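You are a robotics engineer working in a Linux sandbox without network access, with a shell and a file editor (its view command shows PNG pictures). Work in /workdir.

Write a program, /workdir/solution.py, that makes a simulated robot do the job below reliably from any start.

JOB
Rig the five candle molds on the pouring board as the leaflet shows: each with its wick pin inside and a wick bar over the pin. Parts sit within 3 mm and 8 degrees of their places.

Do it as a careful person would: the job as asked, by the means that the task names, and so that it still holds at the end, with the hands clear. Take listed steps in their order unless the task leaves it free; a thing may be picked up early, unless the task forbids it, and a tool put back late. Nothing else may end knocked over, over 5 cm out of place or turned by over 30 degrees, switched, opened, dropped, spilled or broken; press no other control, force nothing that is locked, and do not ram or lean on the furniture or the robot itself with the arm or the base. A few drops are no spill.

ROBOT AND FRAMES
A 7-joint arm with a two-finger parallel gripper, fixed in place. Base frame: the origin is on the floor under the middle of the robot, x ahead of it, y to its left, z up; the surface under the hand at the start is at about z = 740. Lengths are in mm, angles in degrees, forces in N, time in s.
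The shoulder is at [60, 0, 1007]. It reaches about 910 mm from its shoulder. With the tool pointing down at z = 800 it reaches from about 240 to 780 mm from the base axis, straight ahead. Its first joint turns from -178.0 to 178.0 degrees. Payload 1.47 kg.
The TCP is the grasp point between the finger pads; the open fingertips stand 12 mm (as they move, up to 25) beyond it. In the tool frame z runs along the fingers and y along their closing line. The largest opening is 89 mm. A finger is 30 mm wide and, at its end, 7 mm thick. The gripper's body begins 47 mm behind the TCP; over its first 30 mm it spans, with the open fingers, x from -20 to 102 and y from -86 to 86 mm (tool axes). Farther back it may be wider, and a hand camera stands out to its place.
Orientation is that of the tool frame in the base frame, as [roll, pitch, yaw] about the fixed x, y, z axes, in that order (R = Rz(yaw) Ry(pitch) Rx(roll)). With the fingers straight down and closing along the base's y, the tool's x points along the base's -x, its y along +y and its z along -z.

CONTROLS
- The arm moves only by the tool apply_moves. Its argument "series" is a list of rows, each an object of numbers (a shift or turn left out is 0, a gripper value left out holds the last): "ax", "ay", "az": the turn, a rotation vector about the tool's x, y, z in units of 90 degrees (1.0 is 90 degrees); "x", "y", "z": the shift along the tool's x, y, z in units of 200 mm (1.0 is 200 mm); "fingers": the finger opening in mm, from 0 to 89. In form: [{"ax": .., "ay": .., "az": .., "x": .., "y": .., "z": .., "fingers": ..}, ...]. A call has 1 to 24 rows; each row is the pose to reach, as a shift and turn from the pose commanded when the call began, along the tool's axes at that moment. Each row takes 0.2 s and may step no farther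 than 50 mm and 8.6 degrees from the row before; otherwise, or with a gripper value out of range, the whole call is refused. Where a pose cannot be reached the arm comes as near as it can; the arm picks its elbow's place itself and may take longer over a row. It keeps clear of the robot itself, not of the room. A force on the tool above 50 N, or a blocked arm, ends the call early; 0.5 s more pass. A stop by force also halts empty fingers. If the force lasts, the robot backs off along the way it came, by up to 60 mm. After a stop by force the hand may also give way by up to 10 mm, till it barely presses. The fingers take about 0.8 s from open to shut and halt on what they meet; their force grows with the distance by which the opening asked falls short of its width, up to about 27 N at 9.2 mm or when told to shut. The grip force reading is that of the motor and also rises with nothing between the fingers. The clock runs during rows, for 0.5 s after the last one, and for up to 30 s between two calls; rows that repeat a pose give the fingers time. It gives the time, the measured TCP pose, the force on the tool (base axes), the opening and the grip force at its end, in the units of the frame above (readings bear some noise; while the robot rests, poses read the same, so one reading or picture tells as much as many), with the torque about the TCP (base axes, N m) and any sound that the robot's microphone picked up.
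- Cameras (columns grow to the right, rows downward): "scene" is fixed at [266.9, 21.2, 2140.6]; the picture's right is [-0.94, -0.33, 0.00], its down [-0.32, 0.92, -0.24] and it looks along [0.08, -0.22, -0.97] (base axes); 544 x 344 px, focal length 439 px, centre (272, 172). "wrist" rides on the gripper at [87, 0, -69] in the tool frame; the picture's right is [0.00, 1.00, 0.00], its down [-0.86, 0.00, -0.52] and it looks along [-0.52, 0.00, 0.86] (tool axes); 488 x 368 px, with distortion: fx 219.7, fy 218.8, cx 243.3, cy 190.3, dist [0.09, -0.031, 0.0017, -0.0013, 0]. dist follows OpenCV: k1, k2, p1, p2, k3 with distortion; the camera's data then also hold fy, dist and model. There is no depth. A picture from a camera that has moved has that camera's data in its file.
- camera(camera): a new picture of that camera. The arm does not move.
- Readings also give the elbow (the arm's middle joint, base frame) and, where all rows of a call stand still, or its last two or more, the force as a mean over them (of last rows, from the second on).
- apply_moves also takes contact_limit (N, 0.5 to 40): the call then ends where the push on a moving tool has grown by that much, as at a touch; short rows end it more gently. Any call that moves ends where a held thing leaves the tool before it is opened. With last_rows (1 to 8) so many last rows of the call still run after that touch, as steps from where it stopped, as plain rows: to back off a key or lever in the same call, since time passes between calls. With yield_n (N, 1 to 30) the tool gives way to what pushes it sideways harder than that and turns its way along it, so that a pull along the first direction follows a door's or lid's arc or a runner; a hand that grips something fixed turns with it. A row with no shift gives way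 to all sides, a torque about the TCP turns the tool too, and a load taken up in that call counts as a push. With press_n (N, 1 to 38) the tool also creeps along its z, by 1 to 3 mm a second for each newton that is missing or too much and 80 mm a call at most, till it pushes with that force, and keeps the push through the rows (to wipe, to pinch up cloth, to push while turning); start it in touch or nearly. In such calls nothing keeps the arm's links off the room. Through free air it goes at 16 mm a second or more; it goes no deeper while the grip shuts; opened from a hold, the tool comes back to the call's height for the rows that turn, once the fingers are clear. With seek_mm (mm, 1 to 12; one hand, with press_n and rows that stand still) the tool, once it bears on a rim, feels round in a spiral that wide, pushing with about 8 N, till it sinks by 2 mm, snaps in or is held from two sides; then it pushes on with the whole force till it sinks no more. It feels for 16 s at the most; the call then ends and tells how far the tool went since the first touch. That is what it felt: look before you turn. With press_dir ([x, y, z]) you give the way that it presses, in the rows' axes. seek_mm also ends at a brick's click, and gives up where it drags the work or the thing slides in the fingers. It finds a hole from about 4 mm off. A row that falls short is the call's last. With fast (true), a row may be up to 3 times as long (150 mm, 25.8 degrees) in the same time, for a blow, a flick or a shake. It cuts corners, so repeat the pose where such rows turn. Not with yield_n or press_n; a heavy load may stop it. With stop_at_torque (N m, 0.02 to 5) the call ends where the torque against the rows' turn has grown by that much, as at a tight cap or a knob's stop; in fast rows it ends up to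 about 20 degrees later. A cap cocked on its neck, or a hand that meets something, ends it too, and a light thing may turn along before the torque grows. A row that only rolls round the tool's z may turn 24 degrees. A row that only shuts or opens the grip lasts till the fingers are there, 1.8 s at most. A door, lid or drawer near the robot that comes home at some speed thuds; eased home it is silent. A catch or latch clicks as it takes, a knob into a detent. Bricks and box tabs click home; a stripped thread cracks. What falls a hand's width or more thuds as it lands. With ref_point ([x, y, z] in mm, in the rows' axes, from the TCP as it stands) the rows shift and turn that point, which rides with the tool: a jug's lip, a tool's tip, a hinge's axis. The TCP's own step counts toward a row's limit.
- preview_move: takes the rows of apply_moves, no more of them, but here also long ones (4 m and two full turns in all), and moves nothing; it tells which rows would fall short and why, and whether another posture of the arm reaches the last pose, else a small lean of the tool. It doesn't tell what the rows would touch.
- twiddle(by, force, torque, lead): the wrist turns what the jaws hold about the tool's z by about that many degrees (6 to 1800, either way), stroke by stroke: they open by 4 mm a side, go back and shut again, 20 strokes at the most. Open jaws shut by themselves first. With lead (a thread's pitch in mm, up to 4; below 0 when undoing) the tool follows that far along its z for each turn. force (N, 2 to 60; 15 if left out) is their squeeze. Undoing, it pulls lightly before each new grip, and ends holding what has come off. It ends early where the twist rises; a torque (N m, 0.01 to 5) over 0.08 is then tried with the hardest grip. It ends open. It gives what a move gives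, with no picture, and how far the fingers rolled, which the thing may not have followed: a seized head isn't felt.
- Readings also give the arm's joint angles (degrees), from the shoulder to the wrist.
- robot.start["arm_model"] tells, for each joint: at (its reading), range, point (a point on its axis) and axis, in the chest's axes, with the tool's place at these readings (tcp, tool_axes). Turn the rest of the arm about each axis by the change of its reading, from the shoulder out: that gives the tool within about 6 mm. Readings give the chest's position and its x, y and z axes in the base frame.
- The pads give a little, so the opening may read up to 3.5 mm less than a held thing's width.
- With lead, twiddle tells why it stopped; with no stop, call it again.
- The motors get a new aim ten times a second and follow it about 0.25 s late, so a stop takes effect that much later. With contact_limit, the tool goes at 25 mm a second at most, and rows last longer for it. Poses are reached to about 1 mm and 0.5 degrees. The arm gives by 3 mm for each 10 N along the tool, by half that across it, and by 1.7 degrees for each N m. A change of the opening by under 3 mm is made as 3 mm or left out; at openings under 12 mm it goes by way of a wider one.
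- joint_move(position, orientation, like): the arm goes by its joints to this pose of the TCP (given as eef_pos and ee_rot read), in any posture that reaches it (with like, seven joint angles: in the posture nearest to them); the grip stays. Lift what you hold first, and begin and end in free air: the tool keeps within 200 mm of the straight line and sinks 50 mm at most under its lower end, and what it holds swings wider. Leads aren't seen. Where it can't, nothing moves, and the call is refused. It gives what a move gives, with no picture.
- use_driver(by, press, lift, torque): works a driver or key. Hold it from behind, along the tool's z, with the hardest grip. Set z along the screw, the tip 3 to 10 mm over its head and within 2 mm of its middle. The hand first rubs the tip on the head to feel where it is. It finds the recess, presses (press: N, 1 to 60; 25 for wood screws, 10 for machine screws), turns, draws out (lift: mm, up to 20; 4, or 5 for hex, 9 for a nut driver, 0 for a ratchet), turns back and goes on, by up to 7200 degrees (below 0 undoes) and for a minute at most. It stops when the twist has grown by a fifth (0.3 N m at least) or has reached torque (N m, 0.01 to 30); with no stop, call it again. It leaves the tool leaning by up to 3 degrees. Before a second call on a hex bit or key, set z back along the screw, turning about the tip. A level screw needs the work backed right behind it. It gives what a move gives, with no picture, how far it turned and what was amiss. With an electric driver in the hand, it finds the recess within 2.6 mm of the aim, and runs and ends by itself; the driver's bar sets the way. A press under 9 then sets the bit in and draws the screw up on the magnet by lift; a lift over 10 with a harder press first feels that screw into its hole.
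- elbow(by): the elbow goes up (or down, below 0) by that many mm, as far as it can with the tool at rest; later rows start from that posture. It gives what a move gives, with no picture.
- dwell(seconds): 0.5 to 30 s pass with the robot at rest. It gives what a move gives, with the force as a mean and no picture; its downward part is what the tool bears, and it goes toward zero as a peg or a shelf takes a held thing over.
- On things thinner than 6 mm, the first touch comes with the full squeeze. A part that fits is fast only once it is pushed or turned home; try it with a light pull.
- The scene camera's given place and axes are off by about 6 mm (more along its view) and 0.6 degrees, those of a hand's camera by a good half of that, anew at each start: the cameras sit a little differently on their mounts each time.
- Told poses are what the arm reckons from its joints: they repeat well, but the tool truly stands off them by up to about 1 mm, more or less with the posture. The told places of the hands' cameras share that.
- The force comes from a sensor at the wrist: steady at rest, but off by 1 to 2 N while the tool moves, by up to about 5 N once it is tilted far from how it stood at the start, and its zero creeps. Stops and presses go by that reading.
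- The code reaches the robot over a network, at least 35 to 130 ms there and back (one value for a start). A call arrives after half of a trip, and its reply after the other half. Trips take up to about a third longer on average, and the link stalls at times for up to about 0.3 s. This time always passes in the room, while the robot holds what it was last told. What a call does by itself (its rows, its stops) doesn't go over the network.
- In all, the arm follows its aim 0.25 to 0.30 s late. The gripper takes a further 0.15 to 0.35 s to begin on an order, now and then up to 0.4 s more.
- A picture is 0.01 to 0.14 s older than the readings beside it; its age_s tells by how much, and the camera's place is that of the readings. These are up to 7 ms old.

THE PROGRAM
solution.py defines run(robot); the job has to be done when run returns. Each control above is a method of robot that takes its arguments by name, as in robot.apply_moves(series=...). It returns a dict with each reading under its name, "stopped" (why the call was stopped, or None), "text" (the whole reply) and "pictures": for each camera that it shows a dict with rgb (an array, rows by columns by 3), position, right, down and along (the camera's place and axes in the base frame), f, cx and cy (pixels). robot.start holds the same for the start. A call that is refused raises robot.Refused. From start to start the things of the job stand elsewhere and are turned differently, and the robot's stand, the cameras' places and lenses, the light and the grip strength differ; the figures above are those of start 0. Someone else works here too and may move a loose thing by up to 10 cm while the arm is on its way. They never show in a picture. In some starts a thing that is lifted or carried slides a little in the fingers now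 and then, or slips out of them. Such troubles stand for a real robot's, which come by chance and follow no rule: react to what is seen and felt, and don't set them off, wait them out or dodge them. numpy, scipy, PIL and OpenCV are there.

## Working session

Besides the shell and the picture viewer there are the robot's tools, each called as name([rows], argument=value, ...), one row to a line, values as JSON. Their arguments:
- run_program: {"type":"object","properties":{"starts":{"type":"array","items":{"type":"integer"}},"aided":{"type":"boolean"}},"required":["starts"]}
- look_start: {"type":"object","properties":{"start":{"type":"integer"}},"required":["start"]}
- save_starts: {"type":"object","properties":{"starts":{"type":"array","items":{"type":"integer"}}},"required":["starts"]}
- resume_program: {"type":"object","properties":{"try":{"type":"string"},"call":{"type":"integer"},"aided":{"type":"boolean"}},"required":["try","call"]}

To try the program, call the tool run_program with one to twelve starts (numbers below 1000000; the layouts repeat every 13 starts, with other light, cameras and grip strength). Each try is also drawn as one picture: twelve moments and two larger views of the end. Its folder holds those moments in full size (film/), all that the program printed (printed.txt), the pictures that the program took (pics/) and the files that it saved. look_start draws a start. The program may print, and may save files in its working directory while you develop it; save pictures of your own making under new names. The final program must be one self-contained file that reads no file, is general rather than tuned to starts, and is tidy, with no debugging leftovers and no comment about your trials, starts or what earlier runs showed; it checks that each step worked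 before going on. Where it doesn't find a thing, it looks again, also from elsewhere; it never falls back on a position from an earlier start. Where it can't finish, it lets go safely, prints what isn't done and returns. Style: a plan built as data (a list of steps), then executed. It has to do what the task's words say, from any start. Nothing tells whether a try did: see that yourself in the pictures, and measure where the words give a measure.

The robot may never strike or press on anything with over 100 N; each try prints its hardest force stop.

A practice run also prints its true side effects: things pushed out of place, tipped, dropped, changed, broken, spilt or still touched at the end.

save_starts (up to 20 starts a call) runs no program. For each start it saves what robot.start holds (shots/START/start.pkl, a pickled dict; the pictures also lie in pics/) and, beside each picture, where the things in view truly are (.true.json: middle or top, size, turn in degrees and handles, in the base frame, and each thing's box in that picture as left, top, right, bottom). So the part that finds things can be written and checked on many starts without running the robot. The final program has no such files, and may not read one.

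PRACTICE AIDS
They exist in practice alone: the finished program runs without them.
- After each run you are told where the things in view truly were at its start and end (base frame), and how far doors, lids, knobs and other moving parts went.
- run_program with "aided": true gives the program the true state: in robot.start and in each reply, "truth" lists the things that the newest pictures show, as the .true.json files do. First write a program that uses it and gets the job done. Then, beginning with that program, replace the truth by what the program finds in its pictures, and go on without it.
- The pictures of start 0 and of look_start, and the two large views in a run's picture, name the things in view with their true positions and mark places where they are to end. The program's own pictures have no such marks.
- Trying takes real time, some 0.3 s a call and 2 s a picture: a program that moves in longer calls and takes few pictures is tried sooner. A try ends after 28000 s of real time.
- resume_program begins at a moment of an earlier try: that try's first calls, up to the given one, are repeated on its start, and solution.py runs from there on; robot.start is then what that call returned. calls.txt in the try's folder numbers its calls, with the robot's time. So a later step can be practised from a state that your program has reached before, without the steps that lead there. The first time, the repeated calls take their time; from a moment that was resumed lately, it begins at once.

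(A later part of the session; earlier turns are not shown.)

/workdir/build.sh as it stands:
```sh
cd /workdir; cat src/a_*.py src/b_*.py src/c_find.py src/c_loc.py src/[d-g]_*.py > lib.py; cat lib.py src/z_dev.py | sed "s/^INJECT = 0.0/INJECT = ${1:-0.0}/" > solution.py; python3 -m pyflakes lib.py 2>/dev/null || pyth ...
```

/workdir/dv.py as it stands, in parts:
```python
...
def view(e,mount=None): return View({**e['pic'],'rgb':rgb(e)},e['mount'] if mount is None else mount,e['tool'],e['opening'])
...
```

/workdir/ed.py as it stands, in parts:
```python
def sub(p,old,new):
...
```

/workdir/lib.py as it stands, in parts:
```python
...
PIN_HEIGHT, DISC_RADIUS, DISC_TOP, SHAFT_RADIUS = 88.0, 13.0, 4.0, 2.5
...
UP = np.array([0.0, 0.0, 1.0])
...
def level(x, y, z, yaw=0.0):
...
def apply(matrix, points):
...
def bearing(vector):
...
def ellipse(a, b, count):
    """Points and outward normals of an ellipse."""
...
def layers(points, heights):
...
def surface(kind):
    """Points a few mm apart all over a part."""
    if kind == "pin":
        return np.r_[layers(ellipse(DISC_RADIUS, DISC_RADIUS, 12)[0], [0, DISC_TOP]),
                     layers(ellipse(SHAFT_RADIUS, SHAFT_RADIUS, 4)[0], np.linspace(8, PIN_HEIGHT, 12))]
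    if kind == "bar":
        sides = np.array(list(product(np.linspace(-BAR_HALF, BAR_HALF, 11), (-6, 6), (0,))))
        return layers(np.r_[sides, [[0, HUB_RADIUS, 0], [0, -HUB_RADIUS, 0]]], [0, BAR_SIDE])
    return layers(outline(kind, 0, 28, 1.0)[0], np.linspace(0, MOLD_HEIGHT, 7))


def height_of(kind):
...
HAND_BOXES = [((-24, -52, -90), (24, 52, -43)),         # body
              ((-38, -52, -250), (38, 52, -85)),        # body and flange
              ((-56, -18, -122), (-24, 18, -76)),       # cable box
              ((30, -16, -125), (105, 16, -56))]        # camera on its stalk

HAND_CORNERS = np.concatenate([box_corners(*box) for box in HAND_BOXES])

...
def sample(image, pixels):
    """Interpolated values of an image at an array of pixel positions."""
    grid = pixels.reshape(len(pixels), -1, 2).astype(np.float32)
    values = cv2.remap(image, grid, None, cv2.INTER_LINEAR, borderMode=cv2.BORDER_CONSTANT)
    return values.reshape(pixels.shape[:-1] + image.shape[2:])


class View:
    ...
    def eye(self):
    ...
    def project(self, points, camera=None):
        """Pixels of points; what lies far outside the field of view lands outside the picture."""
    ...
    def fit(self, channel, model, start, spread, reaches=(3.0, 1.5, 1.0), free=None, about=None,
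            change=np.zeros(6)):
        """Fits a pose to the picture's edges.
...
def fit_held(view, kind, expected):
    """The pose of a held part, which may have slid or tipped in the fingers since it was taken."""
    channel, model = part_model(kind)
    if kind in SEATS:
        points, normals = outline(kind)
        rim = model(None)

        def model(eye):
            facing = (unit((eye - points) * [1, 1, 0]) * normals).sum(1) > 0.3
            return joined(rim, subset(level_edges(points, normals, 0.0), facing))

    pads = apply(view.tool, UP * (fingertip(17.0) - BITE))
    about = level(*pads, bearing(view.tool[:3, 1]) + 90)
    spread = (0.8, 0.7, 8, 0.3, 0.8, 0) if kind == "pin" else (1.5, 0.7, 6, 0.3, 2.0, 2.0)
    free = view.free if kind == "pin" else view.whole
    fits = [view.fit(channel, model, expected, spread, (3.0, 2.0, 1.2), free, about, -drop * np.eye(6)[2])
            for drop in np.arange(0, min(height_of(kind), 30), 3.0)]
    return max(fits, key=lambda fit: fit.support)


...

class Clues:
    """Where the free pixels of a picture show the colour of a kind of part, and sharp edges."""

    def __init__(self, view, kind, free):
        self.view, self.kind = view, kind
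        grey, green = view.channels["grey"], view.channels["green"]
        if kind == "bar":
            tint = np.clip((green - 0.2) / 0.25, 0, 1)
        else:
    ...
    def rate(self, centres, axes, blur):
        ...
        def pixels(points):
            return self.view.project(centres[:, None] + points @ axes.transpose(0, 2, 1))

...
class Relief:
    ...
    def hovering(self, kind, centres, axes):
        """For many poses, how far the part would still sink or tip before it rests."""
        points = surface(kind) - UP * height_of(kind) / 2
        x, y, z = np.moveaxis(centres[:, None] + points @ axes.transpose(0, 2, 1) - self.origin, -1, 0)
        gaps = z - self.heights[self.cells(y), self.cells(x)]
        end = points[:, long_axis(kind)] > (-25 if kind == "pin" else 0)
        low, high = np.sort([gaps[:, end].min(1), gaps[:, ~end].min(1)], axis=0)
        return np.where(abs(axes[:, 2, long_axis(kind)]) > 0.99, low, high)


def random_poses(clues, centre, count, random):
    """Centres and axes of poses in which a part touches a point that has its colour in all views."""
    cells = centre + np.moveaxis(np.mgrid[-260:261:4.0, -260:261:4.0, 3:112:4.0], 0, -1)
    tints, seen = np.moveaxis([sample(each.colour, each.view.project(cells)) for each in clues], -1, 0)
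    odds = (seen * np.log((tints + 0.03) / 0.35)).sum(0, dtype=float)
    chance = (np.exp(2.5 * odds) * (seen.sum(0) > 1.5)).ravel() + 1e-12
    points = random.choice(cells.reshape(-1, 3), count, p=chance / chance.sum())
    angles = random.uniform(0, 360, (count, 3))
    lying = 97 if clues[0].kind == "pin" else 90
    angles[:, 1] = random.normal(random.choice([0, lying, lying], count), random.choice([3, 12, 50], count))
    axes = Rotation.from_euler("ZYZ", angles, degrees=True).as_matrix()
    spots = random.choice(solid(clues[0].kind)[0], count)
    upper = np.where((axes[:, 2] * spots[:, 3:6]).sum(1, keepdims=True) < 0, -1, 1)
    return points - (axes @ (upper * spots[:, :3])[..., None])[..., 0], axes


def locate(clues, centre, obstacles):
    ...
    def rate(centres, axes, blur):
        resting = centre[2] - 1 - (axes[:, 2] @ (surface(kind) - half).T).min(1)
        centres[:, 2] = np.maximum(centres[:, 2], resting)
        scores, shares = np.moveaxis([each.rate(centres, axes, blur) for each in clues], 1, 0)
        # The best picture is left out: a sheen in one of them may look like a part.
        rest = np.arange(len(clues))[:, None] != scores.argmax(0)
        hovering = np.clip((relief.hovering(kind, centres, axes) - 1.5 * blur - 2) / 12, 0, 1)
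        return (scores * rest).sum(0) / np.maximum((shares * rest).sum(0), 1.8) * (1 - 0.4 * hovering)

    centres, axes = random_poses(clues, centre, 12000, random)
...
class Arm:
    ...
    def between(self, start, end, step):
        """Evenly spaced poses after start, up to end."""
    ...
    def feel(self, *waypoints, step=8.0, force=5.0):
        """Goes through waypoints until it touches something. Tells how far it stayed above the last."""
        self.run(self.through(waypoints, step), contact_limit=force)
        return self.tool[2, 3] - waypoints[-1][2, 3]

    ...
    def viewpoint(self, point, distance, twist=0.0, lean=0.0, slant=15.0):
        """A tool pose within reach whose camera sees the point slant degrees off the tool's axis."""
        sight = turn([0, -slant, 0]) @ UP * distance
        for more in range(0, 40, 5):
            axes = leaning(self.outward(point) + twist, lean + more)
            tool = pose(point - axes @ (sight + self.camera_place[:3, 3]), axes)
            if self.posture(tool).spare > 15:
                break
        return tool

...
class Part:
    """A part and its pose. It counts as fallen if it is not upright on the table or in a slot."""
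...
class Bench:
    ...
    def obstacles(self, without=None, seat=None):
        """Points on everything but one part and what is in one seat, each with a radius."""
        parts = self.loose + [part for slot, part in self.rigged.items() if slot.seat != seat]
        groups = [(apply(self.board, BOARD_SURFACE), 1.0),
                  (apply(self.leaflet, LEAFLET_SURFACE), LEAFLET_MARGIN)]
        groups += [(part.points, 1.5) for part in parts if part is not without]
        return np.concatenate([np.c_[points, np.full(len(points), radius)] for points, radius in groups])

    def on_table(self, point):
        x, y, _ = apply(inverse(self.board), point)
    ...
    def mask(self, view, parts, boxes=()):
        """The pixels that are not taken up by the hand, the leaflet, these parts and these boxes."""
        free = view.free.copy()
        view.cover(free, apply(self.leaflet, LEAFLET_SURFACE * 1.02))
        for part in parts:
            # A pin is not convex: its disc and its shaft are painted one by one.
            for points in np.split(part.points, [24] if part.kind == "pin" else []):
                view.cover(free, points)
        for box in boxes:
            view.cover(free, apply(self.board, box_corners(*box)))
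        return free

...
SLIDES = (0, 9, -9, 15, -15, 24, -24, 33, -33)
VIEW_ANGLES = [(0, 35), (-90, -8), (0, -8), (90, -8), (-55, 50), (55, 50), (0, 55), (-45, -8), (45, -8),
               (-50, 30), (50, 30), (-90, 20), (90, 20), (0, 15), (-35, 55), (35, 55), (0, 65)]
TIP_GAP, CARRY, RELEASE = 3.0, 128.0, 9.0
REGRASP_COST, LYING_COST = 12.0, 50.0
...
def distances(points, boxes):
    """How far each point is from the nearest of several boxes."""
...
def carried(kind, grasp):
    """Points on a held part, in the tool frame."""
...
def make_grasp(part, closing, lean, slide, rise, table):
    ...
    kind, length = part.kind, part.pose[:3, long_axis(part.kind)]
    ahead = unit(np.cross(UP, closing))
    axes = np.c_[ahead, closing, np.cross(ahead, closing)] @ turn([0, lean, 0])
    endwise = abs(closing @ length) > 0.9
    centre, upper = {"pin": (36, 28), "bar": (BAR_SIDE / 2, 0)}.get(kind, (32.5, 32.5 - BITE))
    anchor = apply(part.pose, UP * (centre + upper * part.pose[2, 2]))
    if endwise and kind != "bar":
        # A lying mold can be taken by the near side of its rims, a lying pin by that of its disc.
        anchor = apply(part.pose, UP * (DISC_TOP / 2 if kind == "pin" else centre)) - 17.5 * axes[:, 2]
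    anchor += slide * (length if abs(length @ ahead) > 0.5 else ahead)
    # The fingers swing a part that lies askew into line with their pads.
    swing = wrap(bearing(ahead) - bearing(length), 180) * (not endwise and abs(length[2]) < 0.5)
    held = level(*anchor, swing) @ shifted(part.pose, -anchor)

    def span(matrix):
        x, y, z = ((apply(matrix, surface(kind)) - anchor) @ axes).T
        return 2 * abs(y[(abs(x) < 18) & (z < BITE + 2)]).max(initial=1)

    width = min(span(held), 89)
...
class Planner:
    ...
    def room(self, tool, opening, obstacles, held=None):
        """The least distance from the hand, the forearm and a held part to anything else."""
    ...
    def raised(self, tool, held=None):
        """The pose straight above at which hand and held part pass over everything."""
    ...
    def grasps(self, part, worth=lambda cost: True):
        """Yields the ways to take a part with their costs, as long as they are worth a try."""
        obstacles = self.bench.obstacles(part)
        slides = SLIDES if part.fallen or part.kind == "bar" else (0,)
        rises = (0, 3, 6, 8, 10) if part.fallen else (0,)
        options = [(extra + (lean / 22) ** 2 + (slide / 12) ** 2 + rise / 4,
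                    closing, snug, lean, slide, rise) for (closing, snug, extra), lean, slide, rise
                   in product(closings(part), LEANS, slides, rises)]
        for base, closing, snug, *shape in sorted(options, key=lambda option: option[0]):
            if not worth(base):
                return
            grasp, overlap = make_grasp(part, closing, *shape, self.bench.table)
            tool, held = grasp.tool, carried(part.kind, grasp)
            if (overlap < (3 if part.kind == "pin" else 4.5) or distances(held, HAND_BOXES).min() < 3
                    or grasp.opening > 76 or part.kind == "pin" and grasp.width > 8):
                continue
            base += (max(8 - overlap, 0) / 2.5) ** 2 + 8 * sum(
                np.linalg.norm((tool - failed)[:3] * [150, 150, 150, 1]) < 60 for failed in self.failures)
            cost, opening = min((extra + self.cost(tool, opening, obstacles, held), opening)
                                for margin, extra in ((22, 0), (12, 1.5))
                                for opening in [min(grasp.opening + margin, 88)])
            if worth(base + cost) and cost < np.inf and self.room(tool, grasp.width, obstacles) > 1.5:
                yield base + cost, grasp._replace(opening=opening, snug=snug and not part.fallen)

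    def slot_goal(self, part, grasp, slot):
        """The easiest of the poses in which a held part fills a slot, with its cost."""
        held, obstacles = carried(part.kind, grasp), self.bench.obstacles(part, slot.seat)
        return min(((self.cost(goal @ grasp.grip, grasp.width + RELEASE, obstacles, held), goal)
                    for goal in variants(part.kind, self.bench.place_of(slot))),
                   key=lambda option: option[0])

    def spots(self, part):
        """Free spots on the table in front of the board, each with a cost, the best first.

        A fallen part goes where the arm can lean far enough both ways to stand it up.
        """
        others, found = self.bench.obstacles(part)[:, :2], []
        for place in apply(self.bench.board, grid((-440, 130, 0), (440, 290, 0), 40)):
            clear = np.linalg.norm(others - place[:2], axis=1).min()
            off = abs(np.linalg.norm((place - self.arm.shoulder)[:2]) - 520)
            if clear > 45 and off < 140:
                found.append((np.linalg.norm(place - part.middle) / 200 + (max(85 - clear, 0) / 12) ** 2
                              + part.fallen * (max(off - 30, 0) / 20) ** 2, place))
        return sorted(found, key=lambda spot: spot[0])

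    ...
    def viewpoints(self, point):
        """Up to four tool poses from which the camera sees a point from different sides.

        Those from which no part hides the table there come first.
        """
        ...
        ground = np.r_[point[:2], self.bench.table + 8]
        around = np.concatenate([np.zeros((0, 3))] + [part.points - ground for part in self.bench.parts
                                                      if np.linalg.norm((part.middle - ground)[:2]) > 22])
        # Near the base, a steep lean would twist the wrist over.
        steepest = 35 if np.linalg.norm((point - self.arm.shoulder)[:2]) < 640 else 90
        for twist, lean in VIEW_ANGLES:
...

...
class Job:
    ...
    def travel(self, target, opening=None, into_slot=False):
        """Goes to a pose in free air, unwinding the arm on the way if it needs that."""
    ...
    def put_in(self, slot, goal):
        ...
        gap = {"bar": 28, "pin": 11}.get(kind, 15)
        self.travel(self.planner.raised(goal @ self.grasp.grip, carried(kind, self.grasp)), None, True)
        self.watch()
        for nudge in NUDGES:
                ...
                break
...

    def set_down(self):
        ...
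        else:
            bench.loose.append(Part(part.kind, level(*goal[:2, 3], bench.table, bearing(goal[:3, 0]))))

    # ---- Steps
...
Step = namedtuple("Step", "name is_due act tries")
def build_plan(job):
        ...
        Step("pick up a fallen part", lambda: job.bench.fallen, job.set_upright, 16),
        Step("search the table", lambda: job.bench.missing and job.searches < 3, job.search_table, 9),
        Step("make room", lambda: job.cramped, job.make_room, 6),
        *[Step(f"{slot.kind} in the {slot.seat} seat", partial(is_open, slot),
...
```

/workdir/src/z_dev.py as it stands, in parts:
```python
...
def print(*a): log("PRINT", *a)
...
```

```bash
cd /workdir; mkdir -p old/s2; cp src/*.py old/s2/; cp lib.py old/lib_s2.py; python - <<'E'
from ed import *
import re
for f in ('b_view.py','c_find.py'):
    s=open('src/'+f).read()
    s=re.sub(r'\bPlan\b','Chart',s); s=re.sub(r'\bplan\b','chart',s)
    open('src/'+f,'w').write(s)
sub('a_geom.py','''        return np.r_[layers(ellipse(DISC_RADIUS, DISC_RADIUS, 12)[0], [0, DISC_TOP]),
                     layers(ellipse(SHAFT_RADIUS, SHAFT_RADIUS, 4)[0], np.linspace(8, PIN_HEIGHT, 12))]
''','''        disc, shaft = DISC_RADIUS * ellipse(1, 1, 12)[0], SHAFT_RADIUS * ellipse(1, 1, 4)[0]
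        return np.r_[layers(disc, [0, DISC_TOP]), layers(shaft, np.linspace(8, PIN_HEIGHT, 12))]
''')
sub('a_geom.py','''# camera on its stalk

HAND_CORNERS''','''# camera on its stalk
HAND_CORNERS''')
sub('b_view.py','''    grid = pixels.reshape(len(pixels), -1, 2).astype(np.float32)
    values = cv2.remap(image, grid,''','''    places = pixels.reshape(len(pixels), -1, 2).astype(np.float32)
    values = cv2.remap(image, places,''')
sub('c_find.py','''    fits = [view.fit(channel, model, expected, spread, (3.0, 2.0, 1.2), free, about, -drop * np.eye(6)[2])
            for drop in np.arange(0, min(height_of(kind), 30), 3.0)]
''','''    drops = np.outer(np.arange(0, min(height_of(kind), 30), 3.0), [0, 0, -1, 0, 0, 0])
    fits = [view.fit(channel, model, expected, spread, (3.0, 2.0, 1.2), free, about, drop)
            for drop in drops]
''')
sub('c_loc.py','''        x, y, z = np.moveaxis(centres[:, None] + points @ axes.transpose(0, 2, 1) - self.origin, -1, 0)
''','''        x, y, z = np.moveaxis(placed(points, centres, axes) - self.origin, -1, 0)
''')
sub('c_loc.py','''self.view.project(centres[:, None] + points @ axes.transpose(0, 2, 1))''','''self.view.project(placed(points, centres, axes))''')
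sub('c_loc.py','''class Clues:''','''def placed(points, centres, axes):
    """The same points in each of many poses."""
    return centres[:, None] + points @ axes.transpose(0, 2, 1)


class Clues:''')
sub('c_loc.py','''"""Centres and axes of poses in which a part touches a point that has its colour in all views."""''','''"""Centres and axes of poses in which a part touches a point that has its colour."""''')
sub('c_loc.py','''    tints, seen = np.moveaxis([sample(each.colour, each.view.project(cells)) for each in clues], -1, 0)
''','''    colours = [sample(each.colour, each.view.project(cells)) for each in clues]
    tints, seen = np.moveaxis(colours, -1, 0)
''')
sub('c_loc.py','''    angles[:, 1] = random.normal(random.choice([0, lying, lying], count), random.choice([3, 12, 50], count))
''','''    angles[:, 1] = random.normal(random.choice([0, lying, lying], count),
                                 random.choice([3, 12, 50], count))
''')
sub('c_loc.py','''        return (scores * rest).sum(0) / np.maximum((shares * rest).sum(0), 1.8) * (1 - 0.4 * hovering)
''','''        mean = (scores * rest).sum(0) / np.maximum((shares * rest).sum(0), 1.8)
        return mean * (1 - 0.4 * hovering)
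''')
sub('d_arm.py','''"""Goes through waypoints until it touches something. Tells how far it stayed above the last."""''','''"""Goes through waypoints as far as a touch. Tells how far it stayed above the last."""''')
sub('d_arm.py','''"""A tool pose within reach whose camera sees the point slant degrees off the tool's axis."""''','''"""A tool pose within reach whose camera sees a point slant degrees off the tool's axis."""''')
sub('e_bench.py','''        return np.concatenate([np.c_[points, np.full(len(points), radius)] for points, radius in groups])
''','''        return np.concatenate([np.c_[points, np.full(len(points), radius)]
                               for points, radius in groups])
''')
sub('e_bench.py','''"""The pixels that are not taken up by the hand, the leaflet, these parts and these boxes."""''','''"""The pixels not taken up by the hand, the leaflet, these parts and these boxes."""''')
sub('f_plan.py','''VIEW_ANGLES = [(0, 35), (-90, -8), (0, -8), (90, -8), (-55, 50), (55, 50), (0, 55), (-45, -8), (45, -8),
               (-50, 30), (50, 30), (-90, 20), (90, 20), (0, 15), (-35, 55), (35, 55), (0, 65)]
''','''VIEW_ANGLES = [(0, 35), (-90, -8), (0, -8), (90, -8), (-55, 50), (55, 50),      # twist, lean
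               (0, 55), (-45, -8), (45, -8), (-50, 30), (50, 30), (-90, 20),
               (90, 20), (0, 15), (-35, 55), (35, 55), (0, 65)]
''')
sub('f_plan.py','''        anchor = apply(part.pose, UP * (DISC_TOP / 2 if kind == "pin" else centre)) - 17.5 * axes[:, 2]
''','''        anchor = apply(part.pose, UP * (DISC_TOP / 2 if kind == "pin" else centre))
        anchor -= 17.5 * axes[:, 2]
''')
between('f_plan.py','''            if (overlap < (3 if part.kind == "pin" else 4.5) or''','''    def slot_goal(''','''            if (overlap < (3 if part.kind == "pin" else 4.5) or grasp.opening > 76
                    or part.kind == "pin" and grasp.width > 8
                    or distances(held, HAND_BOXES).min() < 3):
                continue
            failures = sum(np.linalg.norm((tool - failed)[:3] * [150, 150, 150, 1]) < 60
                           for failed in self.failures)
            base += (max(8 - overlap, 0) / 2.5) ** 2 + 8 * failures
            cost, opening = min((extra + self.cost(tool, opening, obstacles, held), opening)
                                for margin, extra in ((22, 0), (12, 1.5))
                                for opening in [min(grasp.opening + margin, 88)])
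            if cost < np.inf and worth(base + cost):
                if self.room(tool, grasp.width, obstacles) > 1.5:
                    yield base + cost, grasp._replace(opening=opening, snug=snug and not part.fallen)

''')
sub('f_plan.py','''            if cost < np.inf and worth(base + cost):
                if self.room(tool, grasp.width, obstacles) > 1.5:
                    yield base + cost, grasp._replace(opening=opening, snug=snug and not part.fallen)
''','''            total = base + cost
            if total < np.inf and worth(total) and self.room(tool, grasp.width, obstacles) > 1.5:
                yield total, grasp._replace(opening=opening, snug=snug and not part.fallen)
''')
sub('f_plan.py','''                found.append((np.linalg.norm(place - part.middle) / 200 + (max(85 - clear, 0) / 12) ** 2
                              + part.fallen * (max(off - 30, 0) / 20) ** 2, place))
''','''                cost = np.linalg.norm(place - part.middle) / 200 + (max(85 - clear, 0) / 12) ** 2
                found.append((cost + part.fallen * (max(off - 30, 0) / 20) ** 2, place))
''')
sub('f_plan.py','''        around = np.concatenate([np.zeros((0, 3))] + [part.points - ground for part in self.bench.parts
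                                                      if np.linalg.norm((part.middle - ground)[:2]) > 22])
''','''        around = [part.points - ground for part in self.bench.parts
                  if np.linalg.norm((part.middle - ground)[:2]) > 22]
        around = np.concatenate([np.zeros((0, 3)), *around])
''')
sub('g_job.py','''        self.travel(self.planner.raised(goal @ self.grasp.grip, carried(kind, self.grasp)), None, True)
''','''        above = self.planner.raised(goal @ self.grasp.grip, carried(kind, self.grasp))
        self.travel(above, into_slot=True)
''')
sub('g_job.py','''            bench.loose.append(Part(part.kind, level(*goal[:2, 3], bench.table, bearing(goal[:3, 0]))))
''','''            standing = level(*goal[:2, 3], bench.table, bearing(goal[:3, 0]))
            bench.loose.append(Part(part.kind, standing))
''')
sub('g_job.py','''        Step("search the table", lambda: job.bench.missing and job.searches < 3, job.search_table, 9),
''','''        Step("search", lambda: job.bench.missing and job.searches < 3, job.search_table, 9),
''')
# two blank lines before each section
for f in 'a_geom b_view c_find c_loc d_arm e_bench f_plan g_job'.split():
    s=open(f'src/{f}.py').read().strip('\n')+'\n'
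    open(f'src/{f}.py','w').write(s if f=='a_geom' else '\n\n'+s)
E
sh build.sh; awk 'length>100{print FILENAME":"FNR": "length; print}' src/[a-g]_*.py; python -m pyflakes lib.py; python -m pycodestyle --max-line-length=100 lib.py | head; python - <<'E'
import re,ast
s=open('/workdir/lib.py').read(); t=ast.parse(s)
names=set()
for n in ast.walk(t):
    if isinstance(n,(ast.FunctionDef,ast.ClassDef)): names.add(n.name)
    if isinstance(n,ast.Name): names.add(n.id)
    if isinstance(n,ast.Attribute) and isinstance(n.ctx,ast.Store): names.add(n.attr)
print([n for n in names if len(re.findall(r'\b'+n+r'\b',s))<2])
E
```

```text
['tuple', 'dict', 'filter', 'Exception']
python3.13: No module named pyflakes
python3.13: No module named pycodestyle
```

```bash
cd /workdir; cp lib.py solution.py; python -c "import solution"
```

```text
(no output)
```

run_program(starts=[200,201,202,203,204,205,206,207,208,209,210,211])

```text
start 200: the program ran to its end; ended at 602 s after 352 calls; force stops 0; side effects: none; picture: runs/019_start200/film.png
truly, at the start (base frame, mm): wick pin middle [411.0, -768.0, 784.0], turned -44.0 degrees; wick pin middle [229.0, -403.0, 784.0], turned 92.0 degrees; wick pin middle [321.0, -461.0, 784.0], turned 154.0 degrees; wick pin middle [148.0, -660.0, 784.0], turned -53.0 degrees; wick pin middle [311.0, -682.0, 784.0], turned -138.0 degrees; hexagonal mold middle [581.0, -472.0, 772.0], turned -56.0 degrees; round mold middle [400.0, -353.0, 772.0], turned -101.0 degrees; diamond mold middle [657.0, -114.0, 772.0], turned -178.0 degrees; oval mold middle [501.0, -225.0, 772.0], turned -28.0 degrees; square mold middle [317.0, -191.0, 772.0], turned 50.0 degrees; wick bar middle [505.0, -542.0, 746.0], turned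 -103.0 degrees; wick bar middle [62.0, -554.0, 746.0], turned 27.0 degrees; wick bar middle [292.0, -308.0, 746.0], turned 24.0 degrees; wick bar middle [260.0, -487.0, 746.0], turned -24.0 degrees; wick bar middle [168.0, -409.0, 746.0], turned 139.0 degrees
truly, at the end (base frame, mm): wick pin middle [583.0, -328.0, 805.0], turned -14.0 degrees; wick pin middle [413.0, -497.0, 805.0], turned 91.0 degrees; wick pin middle [357.0, -554.0, 805.0], turned 154.0 degrees; wick pin middle [469.0, -441.0, 805.0], turned -23.0 degrees; wick pin middle [526.0, -385.0, 805.0], turned -107.0 degrees; hexagonal mold middle [582.0, -328.0, 793.0], turned -15.0 degrees; round mold middle [526.0, -384.0, 793.0], turned -71.0 degrees; diamond mold middle [470.0, -441.0, 793.0], turned -135.0 degrees; oval mold middle [413.0, -498.0, 793.0], turned -135.0 degrees; square mold middle [356.0, -555.0, 793.0], turned -45.0 degrees; wick bar middle [356.0, -555.0, 832.0], turned -45.0 degrees; wick bar middle [469.0, -441.0, 832.0], turned 136.0 degrees; wick bar middle [526.0, -386.0, 832.0], turned -45.0 degrees; wick bar middle [583.0, -328.0, 832.0], turned -45.0 degrees; wick bar middle [413.0, -498.0, 832.0], turned 135.0 degrees
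All five molds are rigged.

start 201: the program ran to its end; ended at 613 s after 344 calls; force stops 0; side effects: none; picture: runs/019_start201/film.png
truly, at the start (base frame, mm): wick pin middle [335.0, -637.0, 784.0], turned 60.0 degrees; wick pin middle [250.0, -616.0, 784.0], turned -43.0 degrees; wick pin middle [150.0, -457.0, 784.0], turned -59.0 degrees; wick pin middle [218.0, -564.0, 784.0], turned 126.0 degrees; wick pin middle [225.0, -464.0, 784.0], turned 21.0 degrees; hexagonal mold middle [517.0, -265.0, 772.0], turned -5.0 degrees; round mold middle [718.0, -70.0, 772.0], turned -87.0 degrees; diamond mold middle [744.0, -241.0, 772.0], turned 60.0 degrees; oval mold middle [649.0, -403.0, 772.0], turned 105.0 degrees; square mold middle [340.0, -421.0, 772.0], turned -63.0 degrees; wick bar middle [498.0, -173.0, 746.0], turned -166.0 degrees; wick bar middle [360.0, -239.0, 746.0], turned -135.0 degrees; wick bar middle [545.0, -505.0, 746.0], turned -123.0 degrees; wick bar middle [314.0, -325.0, 746.0], turned -73.0 degrees; wick bar middle [395.0, -295.0, 746.0], turned -13.0 degrees
truly, at the end (base frame, mm): wick pin middle [619.0, -293.0, 805.0], turned 90.0 degrees; wick pin middle [449.0, -462.0, 805.0], turned -13.0 degrees; wick pin middle [505.0, -406.0, 805.0], turned -29.0 degrees; wick pin middle [391.0, -519.0, 805.0], turned 141.0 degrees; wick pin middle [562.0, -349.0, 805.0], turned 66.0 degrees; hexagonal mold middle [618.0, -293.0, 793.0], turned 45.0 degrees; round mold middle [561.0, -349.0, 793.0], turned -87.0 degrees; diamond mold middle [505.0, -406.0, 793.0], turned 45.0 degrees; oval mold middle [449.0, -462.0, 793.0], turned 45.0 degrees; square mold middle [392.0, -519.0, 793.0], turned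 -136.0 degrees; wick bar middle [505.0, -406.0, 832.0], turned 135.0 degrees; wick bar middle [562.0, -349.0, 832.0], turned 135.0 degrees; wick bar middle [618.0, -293.0, 832.0], turned -45.0 degrees; wick bar middle [392.0, -518.0, 832.0], turned -46.0 degrees; wick bar middle [448.0, -463.0, 832.0], turned -46.0 degrees
All five molds are rigged.

start 202: the program ran to its end; ended at 966 s after 496 calls; force stops 0; side effects: none; picture: runs/019_start202/film.png
truly, at the start (base frame, mm): wick pin middle [237.0, -677.0, 784.0], turned -148.0 degrees; wick pin middle [314.0, -725.0, 784.0], turned -24.0 degrees; wick pin middle [443.0, -573.0, 784.0], turned -137.0 degrees; wick pin middle [198.0, -611.0, 784.0], turned 10.0 degrees; wick pin middle [162.0, -377.0, 784.0], turned -141.0 degrees; hexagonal mold middle [716.0, -261.0, 772.0], turned -107.0 degrees; round mold middle [763.0, -431.0, 772.0], turned 170.0 degrees; diamond mold middle [501.0, -77.0, 772.0], turned -149.0 degrees; oval mold middle [569.0, -237.0, 772.0], turned -98.0 degrees; square mold middle [405.0, -217.0, 772.0], turned -45.0 degrees; wick bar middle [560.0, -492.0, 746.0], turned -36.0 degrees; wick bar middle [380.0, -337.0, 746.0], turned 112.0 degrees; wick bar middle [228.0, -313.0, 746.0], turned -4.0 degrees; wick bar middle [188.0, -513.0, 746.0], turned -137.0 degrees; wick bar middle [254.0, -406.0, 746.0], turned -149.0 degrees
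truly, at the end (base frame, mm): wick pin middle [434.0, -476.0, 805.0], turned -122.0 degrees; wick pin middle [548.0, -363.0, 805.0], turned 25.0 degrees; wick pin middle [491.0, -420.0, 805.0], turned -122.0 degrees; wick pin middle [378.0, -533.0, 805.0], turned 25.0 degrees; wick pin middle [321.0, -590.0, 805.0], turned -126.0 degrees; hexagonal mold middle [547.0, -363.0, 793.0], turned 165.0 degrees; round mold middle [491.0, -420.0, 793.0], turned -160.0 degrees; diamond mold middle [434.0, -477.0, 793.0], turned -135.0 degrees; oval mold middle [377.0, -533.0, 793.0], turned -135.0 degrees; square mold middle [320.0, -590.0, 793.0], turned -135.0 degrees; wick bar middle [322.0, -590.0, 832.0], turned -45.0 degrees; wick bar middle [378.0, -533.0, 832.0], turned 135.0 degrees; wick bar middle [434.0, -477.0, 832.0], turned -45.0 degrees; wick bar middle [491.0, -420.0, 832.0], turned -45.0 degrees; wick bar middle [547.0, -363.0, 832.0], turned -45.0 degrees
pin in the square seat: stopped in row 5: the held thing left the tool; the commanded pose is now the measured one
pin in the hexagon seat: stopped in row 8: the held thing left the tool; the commanded pose is now the measured one
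hexagon in the hexagon seat: stopped in row 5: the held thing left the tool; the commanded pose is now the measured one
hexagon in the hexagon seat: stopped in row 8: the held thing left the tool; the commanded pose is now the measured one
All five molds are rigged.

start 203: the program ran to its end; ended at 900 s after 480 calls; force stops 0; side effects: none; picture: runs/019_start203/film.png
truly, at the start (base frame, mm): wick pin middle [759.0, -267.0, 784.0], turned 141.0 degrees; wick pin middle [462.0, -189.0, 784.0], turned -178.0 degrees; wick pin middle [637.0, -304.0, 784.0], turned -149.0 degrees; wick pin middle [532.0, -252.0, 784.0], turned -162.0 degrees; wick pin middle [444.0, -28.0, 784.0], turned -15.0 degrees; hexagonal mold middle [736.0, 220.0, 772.0], turned 64.0 degrees; round mold middle [538.0, 153.0, 772.0], turned 94.0 degrees; diamond mold middle [650.0, 299.0, 772.0], turned 94.0 degrees; oval mold middle [397.0, 90.0, 772.0], turned 145.0 degrees; square mold middle [744.0, -64.0, 772.0], turned -116.0 degrees; wick bar middle [465.0, 216.0, 746.0], turned 28.0 degrees; wick bar middle [518.0, 45.0, 746.0], turned 143.0 degrees; wick bar middle [743.0, -168.0, 746.0], turned 64.0 degrees; wick bar middle [775.0, -388.0, 746.0], turned -57.0 degrees; wick bar middle [555.0, -110.0, 746.0], turned 95.0 degrees
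truly, at the end (base frame, mm): wick pin middle [644.0, 130.0, 805.0], turned 171.0 degrees; wick pin middle [644.0, 50.0, 805.0], turned -148.0 degrees; wick pin middle [644.0, -190.0, 805.0], turned -134.0 degrees; wick pin middle [644.0, -30.0, 805.0], turned -133.0 degrees; wick pin middle [643.0, -110.0, 805.0], turned -30.0 degrees; hexagonal mold middle [645.0, 130.0, 793.0], turned 90.0 degrees; round mold middle [644.0, 50.0, 793.0], turned -33.0 degrees; diamond mold middle [644.0, -31.0, 793.0], turned 90.0 degrees; oval mold middle [644.0, -110.0, 793.0], turned 90.0 degrees; square mold middle [644.0, -191.0, 793.0], turned -180.0 degrees; wick bar middle [644.0, -190.0, 832.0], turned 0.0 degrees; wick bar middle [644.0, -110.0, 832.0], turned -180.0 degrees; wick bar middle [644.0, 130.0, 832.0], turned -1.0 degrees; wick bar middle [644.0, 50.0, 832.0], turned -1.0 degrees; wick bar middle [645.0, -30.0, 832.0], turned -1.0 degrees
pin in the square seat: stopped in row 7: the held thing left the tool; the commanded pose is now the measured one
diamond in the diamond seat: stopped in row 5: the held thing left the tool; the commanded pose is now the measured one
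round in the round seat: stopped in row 7: the held thing left the tool; the commanded pose is now the measured one
pick up a fallen part: the arm fell short
All five molds are rigged.

start 204: the program ran to its end; ended at 916 s after 506 calls; force stops 0; side effects: none; picture: runs/019_start204/film.png
truly, at the start (base frame, mm): wick pin middle [363.0, -706.0, 784.0], turned 119.0 degrees; wick pin middle [346.0, -371.0, 784.0], turned 125.0 degrees; wick pin middle [143.0, -591.0, 784.0], turned -17.0 degrees; wick pin middle [389.0, -610.0, 784.0], turned 129.0 degrees; wick pin middle [400.0, -296.0, 784.0], turned 93.0 degrees; hexagonal mold middle [572.0, -484.0, 772.0], turned 124.0 degrees; round mold middle [718.0, -323.0, 772.0], turned 92.0 degrees; diamond mold middle [879.0, -190.0, 772.0], turned -151.0 degrees; oval mold middle [454.0, -343.0, 772.0], turned 179.0 degrees; square mold middle [316.0, -303.0, 772.0], turned 65.0 degrees; wick bar middle [470.0, -123.0, 746.0], turned -164.0 degrees; wick bar middle [532.0, -156.0, 746.0], turned 89.0 degrees; wick bar middle [211.0, -510.0, 746.0], turned -4.0 degrees; wick bar middle [218.0, -349.0, 746.0], turned -34.0 degrees; wick bar middle [269.0, -447.0, 746.0], turned -33.0 degrees
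truly, at the end (base frame, mm): wick pin middle [654.0, -258.0, 805.0], turned -133.0 degrees; wick pin middle [540.0, -371.0, 805.0], turned 125.0 degrees; wick pin middle [483.0, -427.0, 805.0], turned 12.0 degrees; wick pin middle [596.0, -314.0, 805.0], turned 159.0 degrees; wick pin middle [427.0, -483.0, 805.0], turned 78.0 degrees; hexagonal mold middle [653.0, -258.0, 793.0], turned 165.0 degrees; round mold middle [597.0, -314.0, 793.0], turned 107.0 degrees; diamond mold middle [541.0, -371.0, 793.0], turned -135.0 degrees; oval mold middle [484.0, -428.0, 793.0], turned -135.0 degrees; square mold middle [427.0, -484.0, 793.0], turned -45.0 degrees; wick bar middle [541.0, -371.0, 832.0], turned 135.0 degrees; wick bar middle [654.0, -258.0, 832.0], turned 135.0 degrees; wick bar middle [597.0, -314.0, 832.0], turned -45.0 degrees; wick bar middle [427.0, -483.0, 832.0], turned -45.0 degrees; wick bar middle [484.0, -427.0, 832.0], turned -45.0 degrees
pin in the hexagon seat: stopped in row 7: the held thing left the tool; the commanded pose is now the measured one
pick up a fallen part: the arm fell short
free the hand: the arm fell short
free the hand: the arm fell short
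free the hand: the arm fell short
free the hand: stopped in row 4: the held thing left the tool; the commanded pose is now the measured one
pin in the hexagon seat: stopped in row 5: the held thing left the tool; the commanded pose is now the measured one
All five molds are rigged.

start 205: the program ran to its end; ended at 888 s after 454 calls; force stops 0; side effects: none; picture: runs/019_start205/film.png
truly, at the start (base frame, mm): wick pin middle [617.0, 105.0, 784.0], turned 148.0 degrees; wick pin middle [633.0, -301.0, 784.0], turned 65.0 degrees; wick pin middle [511.0, -210.0, 784.0], turned 139.0 degrees; wick pin middle [598.0, -405.0, 784.0], turned 152.0 degrees; wick pin middle [783.0, -222.0, 784.0], turned -178.0 degrees; hexagonal mold middle [488.0, 158.0, 772.0], turned -53.0 degrees; round mold middle [597.0, 410.0, 772.0], turned -21.0 degrees; diamond mold middle [507.0, 344.0, 772.0], turned -45.0 degrees; oval mold middle [783.0, 260.0, 772.0], turned 126.0 degrees; square mold middle [524.0, 66.0, 772.0], turned -88.0 degrees; wick bar middle [560.0, -27.0, 746.0], turned -19.0 degrees; wick bar middle [570.0, -110.0, 746.0], turned -107.0 degrees; wick bar middle [563.0, -228.0, 746.0], turned -74.0 degrees; wick bar middle [452.0, -18.0, 746.0], turned 73.0 degrees; wick bar middle [790.0, 4.0, 746.0], turned 106.0 degrees
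truly, at the end (base frame, mm): wick pin middle [694.0, -60.0, 805.0], turned 132.0 degrees; wick pin middle [694.0, -140.0, 805.0], turned 81.0 degrees; wick pin middle [694.0, 20.0, 805.0], turned 169.0 degrees; wick pin middle [694.0, 100.0, 805.0], turned -163.0 degrees; wick pin middle [694.0, 179.0, 805.0], turned -148.0 degrees; hexagonal mold middle [694.0, 180.0, 793.0], turned -30.0 degrees; round mold middle [694.0, 100.0, 793.0], turned -6.0 degrees; diamond mold middle [694.0, 19.0, 793.0], turned -90.0 degrees; oval mold middle [694.0, -60.0, 793.0], turned 90.0 degrees; square mold middle [694.0, -141.0, 793.0], turned -180.0 degrees; wick bar middle [694.0, -60.0, 832.0], turned 0.0 degrees; wick bar middle [694.0, 100.0, 832.0], turned 179.0 degrees; wick bar middle [694.0, -140.0, 832.0], turned 0.0 degrees; wick bar middle [694.0, 19.0, 832.0], turned 0.0 degrees; wick bar middle [694.0, 180.0, 832.0], turned -180.0 degrees
oval in the oval seat: the oval is not between the fingers
diamond in the diamond seat: stopped in row 12: the held thing left the tool; the commanded pose is now the measured one
All five molds are rigged.

start 206: the program ran to its end; ended at 629 s after 353 calls; force stops 0; side effects: none; picture: runs/019_start206/film.png
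truly, at the start (base frame, mm): wick pin middle [617.0, -215.0, 784.0], turned -46.0 degrees; wick pin middle [688.0, -352.0, 784.0], turned 63.0 degrees; wick pin middle [811.0, -242.0, 784.0], turned 146.0 degrees; wick pin middle [371.0, -117.0, 784.0], turned 20.0 degrees; wick pin middle [544.0, 90.0, 784.0], turned 179.0 degrees; hexagonal mold middle [501.0, 449.0, 772.0], turned 50.0 degrees; round mold middle [523.0, 224.0, 772.0], turned -82.0 degrees; diamond mold middle [426.0, 232.0, 772.0], turned 165.0 degrees; oval mold middle [485.0, 5.0, 772.0], turned 16.0 degrees; square mold middle [746.0, 248.0, 772.0], turned 49.0 degrees; wick bar middle [742.0, -28.0, 746.0], turned -175.0 degrees; wick bar middle [513.0, -135.0, 746.0], turned 58.0 degrees; wick bar middle [494.0, -327.0, 746.0], turned -176.0 degrees; wick bar middle [683.0, -247.0, 746.0], turned 117.0 degrees; wick bar middle [754.0, 99.0, 746.0], turned 61.0 degrees
truly, at the end (base frame, mm): wick pin middle [644.0, 70.0, 805.0], turned -31.0 degrees; wick pin middle [644.0, 150.0, 805.0], turned 108.0 degrees; wick pin middle [644.0, 230.0, 805.0], turned 178.0 degrees; wick pin middle [644.0, -10.0, 805.0], turned 35.0 degrees; wick pin middle [644.0, -90.0, 805.0], turned 149.0 degrees; hexagonal mold middle [644.0, 230.0, 793.0], turned 90.0 degrees; round mold middle [644.0, 150.0, 793.0], turned -67.0 degrees; diamond mold middle [645.0, 70.0, 793.0], turned 90.0 degrees; oval mold middle [644.0, -10.0, 793.0], turned 89.0 degrees; square mold middle [645.0, -90.0, 793.0], turned -90.0 degrees; wick bar middle [645.0, 230.0, 832.0], turned -179.0 degrees; wick bar middle [645.0, 70.0, 832.0], turned 0.0 degrees; wick bar middle [644.0, -91.0, 832.0], turned 179.0 degrees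; wick bar middle [644.0, -10.0, 832.0], turned -179.0 degrees; wick bar middle [645.0, 150.0, 832.0], turned 0.0 degrees
make room: the hand met something above the bar
All five molds are rigged.

start 207: the program ran to its end; ended at 736 s after 395 calls; force stops 0; side effects: none; picture: runs/019_start207/film.png
truly, at the start (base frame, mm): wick pin middle [201.0, -525.0, 784.0], turned -118.0 degrees; wick pin middle [131.0, -756.0, 784.0], turned 59.0 degrees; wick pin middle [416.0, -592.0, 784.0], turned 138.0 degrees; wick pin middle [293.0, -779.0, 784.0], turned -165.0 degrees; wick pin middle [178.0, -616.0, 784.0], turned 20.0 degrees; hexagonal mold middle [188.0, -436.0, 772.0], turned 133.0 degrees; round mold middle [440.0, -310.0, 772.0], turned -123.0 degrees; diamond mold middle [472.0, -127.0, 772.0], turned 58.0 degrees; oval mold middle [710.0, -205.0, 772.0], turned 114.0 degrees; square mold middle [298.0, -353.0, 772.0], turned 50.0 degrees; wick bar middle [360.0, -326.0, 746.0], turned 108.0 degrees; wick bar middle [398.0, -222.0, 746.0], turned -170.0 degrees; wick bar middle [509.0, -558.0, 746.0], turned -131.0 degrees; wick bar middle [95.0, -690.0, 746.0], turned 67.0 degrees; wick bar middle [269.0, -422.0, 746.0], turned -49.0 degrees
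truly, at the end (base frame, mm): wick pin middle [321.0, -590.0, 805.0], turned -103.0 degrees; wick pin middle [490.0, -420.0, 805.0], turned 102.0 degrees; wick pin middle [434.0, -477.0, 805.0], turned 152.0 degrees; wick pin middle [547.0, -364.0, 805.0], turned -127.0 degrees; wick pin middle [377.0, -533.0, 805.0], turned 36.0 degrees; hexagonal mold middle [548.0, -363.0, 793.0], turned -135.0 degrees; round mold middle [491.0, -420.0, 793.0], turned -78.0 degrees; diamond mold middle [435.0, -477.0, 793.0], turned 45.0 degrees; oval mold middle [378.0, -533.0, 793.0], turned 45.0 degrees; square mold middle [322.0, -590.0, 793.0], turned -45.0 degrees; wick bar middle [378.0, -533.0, 832.0], turned 135.0 degrees; wick bar middle [435.0, -477.0, 832.0], turned 135.0 degrees; wick bar middle [547.0, -364.0, 832.0], turned -45.0 degrees; wick bar middle [491.0, -420.0, 832.0], turned 135.0 degrees; wick bar middle [321.0, -590.0, 832.0], turned -45.0 degrees
pin in the hexagon seat: the arm fell short
free the hand: the arm fell short
All five molds are rigged.

start 208: the program ran to its end; ended at 631 s after 360 calls; force stops 0; side effects: none; picture: runs/019_start208/film.png
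truly, at the start (base frame, mm): wick pin middle [302.0, -351.0, 784.0], turned 156.0 degrees; wick pin middle [226.0, -712.0, 784.0], turned -151.0 degrees; wick pin middle [250.0, -446.0, 784.0], turned 103.0 degrees; wick pin middle [425.0, -625.0, 784.0], turned -65.0 degrees; wick pin middle [130.0, -446.0, 784.0], turned 8.0 degrees; hexagonal mold middle [352.0, -445.0, 772.0], turned -174.0 degrees; round mold middle [591.0, -22.0, 772.0], turned 112.0 degrees; diamond mold middle [672.0, -200.0, 772.0], turned -128.0 degrees; oval mold middle [710.0, -311.0, 772.0], turned -93.0 degrees; square mold middle [328.0, -127.0, 772.0], turned 90.0 degrees; wick bar middle [425.0, -341.0, 746.0], turned -51.0 degrees; wick bar middle [528.0, -181.0, 746.0], turned 123.0 degrees; wick bar middle [217.0, -580.0, 746.0], turned 69.0 degrees; wick bar middle [352.0, -249.0, 746.0], turned 140.0 degrees; wick bar middle [79.0, -501.0, 746.0], turned -11.0 degrees
truly, at the end (base frame, mm): wick pin middle [357.0, -554.0, 805.0], turned 157.0 degrees; wick pin middle [583.0, -328.0, 805.0], turned -106.0 degrees; wick pin middle [469.0, -442.0, 805.0], turned 118.0 degrees; wick pin middle [526.0, -384.0, 805.0], turned -50.0 degrees; wick pin middle [413.0, -497.0, 805.0], turned 23.0 degrees; hexagonal mold middle [583.0, -328.0, 793.0], turned -75.0 degrees; round mold middle [526.0, -384.0, 793.0], turned 112.0 degrees; diamond mold middle [470.0, -441.0, 793.0], turned -136.0 degrees; oval mold middle [413.0, -498.0, 793.0], turned -135.0 degrees; square mold middle [356.0, -554.0, 793.0], turned -45.0 degrees; wick bar middle [583.0, -328.0, 832.0], turned -45.0 degrees; wick bar middle [413.0, -498.0, 832.0], turned 135.0 degrees; wick bar middle [470.0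, -442.0, 832.0], turned 135.0 degrees; wick bar middle [357.0, -554.0, 832.0], turned 135.0 degrees; wick bar middle [526.0, -385.0, 832.0], turned -45.0 degrees
bar in the hexagon seat: the bar is not between the fingers
All five molds are rigged.

start 209: the program ran to its end; ended at 660 s after 370 calls; force stops 0; side effects: none; picture: runs/019_start209/film.png
truly, at the start (base frame, mm): wick pin middle [269.0, -319.0, 784.0], turned -162.0 degrees; wick pin middle [386.0, -685.0, 784.0], turned 167.0 degrees; wick pin middle [399.0, -281.0, 784.0], turned 93.0 degrees; wick pin middle [251.0, -447.0, 784.0], turned 84.0 degrees; wick pin middle [308.0, -464.0, 784.0], turned -91.0 degrees; hexagonal mold middle [579.0, -53.0, 772.0], turned 170.0 degrees; round mold middle [740.0, -241.0, 772.0], turned 111.0 degrees; diamond mold middle [713.0, -143.0, 772.0], turned 131.0 degrees; oval mold middle [546.0, -502.0, 772.0], turned 12.0 degrees; square mold middle [504.0, -157.0, 772.0], turned 26.0 degrees; wick bar middle [210.0, -543.0, 746.0], turned 48.0 degrees; wick bar middle [348.0, -352.0, 746.0], turned -155.0 degrees; wick bar middle [602.0, -436.0, 746.0], turned -36.0 degrees; wick bar middle [376.0, -772.0, 746.0], turned 144.0 degrees; wick bar middle [221.0, -627.0, 746.0], turned -71.0 degrees; leaflet middle [663.0, -604.0, 873.0], turned -135.0 degrees
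truly, at the end (base frame, mm): wick pin middle [413.0, -497.0, 805.0], turned -162.0 degrees; wick pin middle [583.0, -328.0, 805.0], turned -162.0 degrees; wick pin middle [470.0, -441.0, 805.0], turned 94.0 degrees; wick pin middle [527.0, -384.0, 805.0], turned 100.0 degrees; wick pin middle [356.0, -554.0, 805.0], turned -91.0 degrees; hexagonal mold middle [583.0, -329.0, 793.0], turned 165.0 degrees; round mold middle [526.0, -385.0, 793.0], turned 126.0 degrees; diamond mold middle [470.0, -441.0, 793.0], turned 45.0 degrees; oval mold middle [414.0, -498.0, 793.0], turned -134.0 degrees; square mold middle [357.0, -554.0, 793.0], turned -45.0 degrees; wick bar middle [470.0, -441.0, 832.0], turned 135.0 degrees; wick bar middle [527.0, -384.0, 832.0], turned 135.0 degrees; wick bar middle [357.0, -554.0, 832.0], turned -45.0 degrees; wick bar middle [583.0, -328.0, 832.0], turned 135.0 degrees; wick bar middle [414.0, -498.0, 832.0], turned -45.0 degrees
hexagon in the hexagon seat: the hexagon is not between the fingers
All five molds are rigged.

start 210: the program ran to its end; ended at 771 s after 420 calls; force stops 0; side effects: none; picture: runs/019_start210/film.png
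truly, at the start (base frame, mm): wick pin middle [348.0, -371.0, 784.0], turned 96.0 degrees; wick pin middle [263.0, -315.0, 784.0], turned 171.0 degrees; wick pin middle [295.0, -466.0, 784.0], turned -128.0 degrees; wick pin middle [271.0, -567.0, 784.0], turned 103.0 degrees; wick pin middle [411.0, -660.0, 784.0], turned 109.0 degrees; hexagonal mold middle [724.0, -197.0, 772.0], turned -109.0 degrees; round mold middle [831.0, -151.0, 772.0], turned -85.0 degrees; diamond mold middle [531.0, 14.0, 772.0], turned -156.0 degrees; oval mold middle [583.0, -122.0, 772.0], turned -149.0 degrees; square mold middle [699.0, -334.0, 772.0], turned 85.0 degrees; wick bar middle [603.0, -453.0, 746.0], turned 80.0 degrees; wick bar middle [259.0, -231.0, 746.0], turned 90.0 degrees; wick bar middle [141.0, -422.0, 746.0], turned 96.0 degrees; wick bar middle [460.0, -178.0, 746.0], turned -36.0 degrees; wick bar middle [166.0, -616.0, 746.0], turned -111.0 degrees
truly, at the end (base frame, mm): wick pin middle [561.0, -349.0, 805.0], turned 49.0 degrees; wick pin middle [392.0, -519.0, 805.0], turned 171.0 degrees; wick pin middle [448.0, -462.0, 805.0], turned -113.0 degrees; wick pin middle [505.0, -406.0, 805.0], turned 132.0 degrees; wick pin middle [618.0, -292.0, 805.0], turned 139.0 degrees; hexagonal mold middle [618.0, -293.0, 793.0], turned -76.0 degrees; round mold middle [561.0, -350.0, 793.0], turned -56.0 degrees; diamond mold middle [505.0, -406.0, 793.0], turned -135.0 degrees; oval mold middle [449.0, -463.0, 793.0], turned 44.0 degrees; square mold middle [393.0, -519.0, 793.0], turned -45.0 degrees; wick bar middle [618.0, -293.0, 832.0], turned 135.0 degrees; wick bar middle [561.0, -349.0, 832.0], turned -45.0 degrees; wick bar middle [392.0,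 -518.0, 832.0], turned 134.0 degrees; wick bar middle [449.0, -462.0, 832.0], turned -45.0 degrees; wick bar middle [506.0, -406.0, 832.0], turned -45.0 degrees
pin in the round seat: stopped in row 8: the held thing left the tool; the commanded pose is now the measured one
bar in the round seat: stopped in row 9: the held thing left the tool; the commanded pose is now the measured one
All five molds are rigged.

start 211: the program ran to its end; ended at 652 s after 377 calls; force stops 0; side effects: none; picture: runs/019_start211/film.png
truly, at the start (base frame, mm): wick pin middle [199.0, -406.0, 784.0], turned -1.0 degrees; wick pin middle [165.0, -496.0, 784.0], turned 180.0 degrees; wick pin middle [273.0, -616.0, 784.0], turned -18.0 degrees; wick pin middle [435.0, -618.0, 784.0], turned 111.0 degrees; wick pin middle [128.0, -662.0, 784.0], turned 19.0 degrees; hexagonal mold middle [524.0, -137.0, 772.0], turned 152.0 degrees; round mold middle [752.0, -342.0, 772.0], turned -73.0 degrees; diamond mold middle [675.0, -143.0, 772.0], turned 10.0 degrees; oval mold middle [604.0, -207.0, 772.0], turned 141.0 degrees; square mold middle [408.0, -177.0, 772.0], turned 95.0 degrees; wick bar middle [449.0, -259.0, 746.0], turned -87.0 degrees; wick bar middle [402.0, -343.0, 746.0], turned -153.0 degrees; wick bar middle [279.0, -435.0, 746.0], turned -176.0 degrees; wick bar middle [251.0, -334.0, 746.0], turned 50.0 degrees; wick bar middle [533.0, -508.0, 746.0], turned 132.0 degrees
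truly, at the end (base frame, mm): wick pin middle [413.0, -497.0, 805.0], turned 14.0 degrees; wick pin middle [357.0, -554.0, 805.0], turned -165.0 degrees; wick pin middle [470.0, -441.0, 805.0], turned 12.0 degrees; wick pin middle [583.0, -328.0, 805.0], turned 141.0 degrees; wick pin middle [527.0, -385.0, 805.0], turned 64.0 degrees; hexagonal mold middle [583.0, -328.0, 793.0], turned 165.0 degrees; round mold middle [526.0, -384.0, 793.0], turned -43.0 degrees; diamond mold middle [470.0, -441.0, 793.0], turned 45.0 degrees; oval mold middle [412.0, -498.0, 793.0], turned 45.0 degrees; square mold middle [356.0, -554.0, 793.0], turned -45.0 degrees; wick bar middle [414.0, -497.0, 832.0], turned -45.0 degrees; wick bar middle [583.0, -328.0, 832.0], turned 135.0 degrees; wick bar middle [470.0, -442.0, 832.0], turned 134.0 degrees; wick bar middle [527.0, -385.0, 832.0], turned 134.0 degrees; wick bar middle [357.0, -554.0, 832.0], turned 135.0 degrees
bar in the square seat: the bar is not between the fingers
All five molds are rigged.
```

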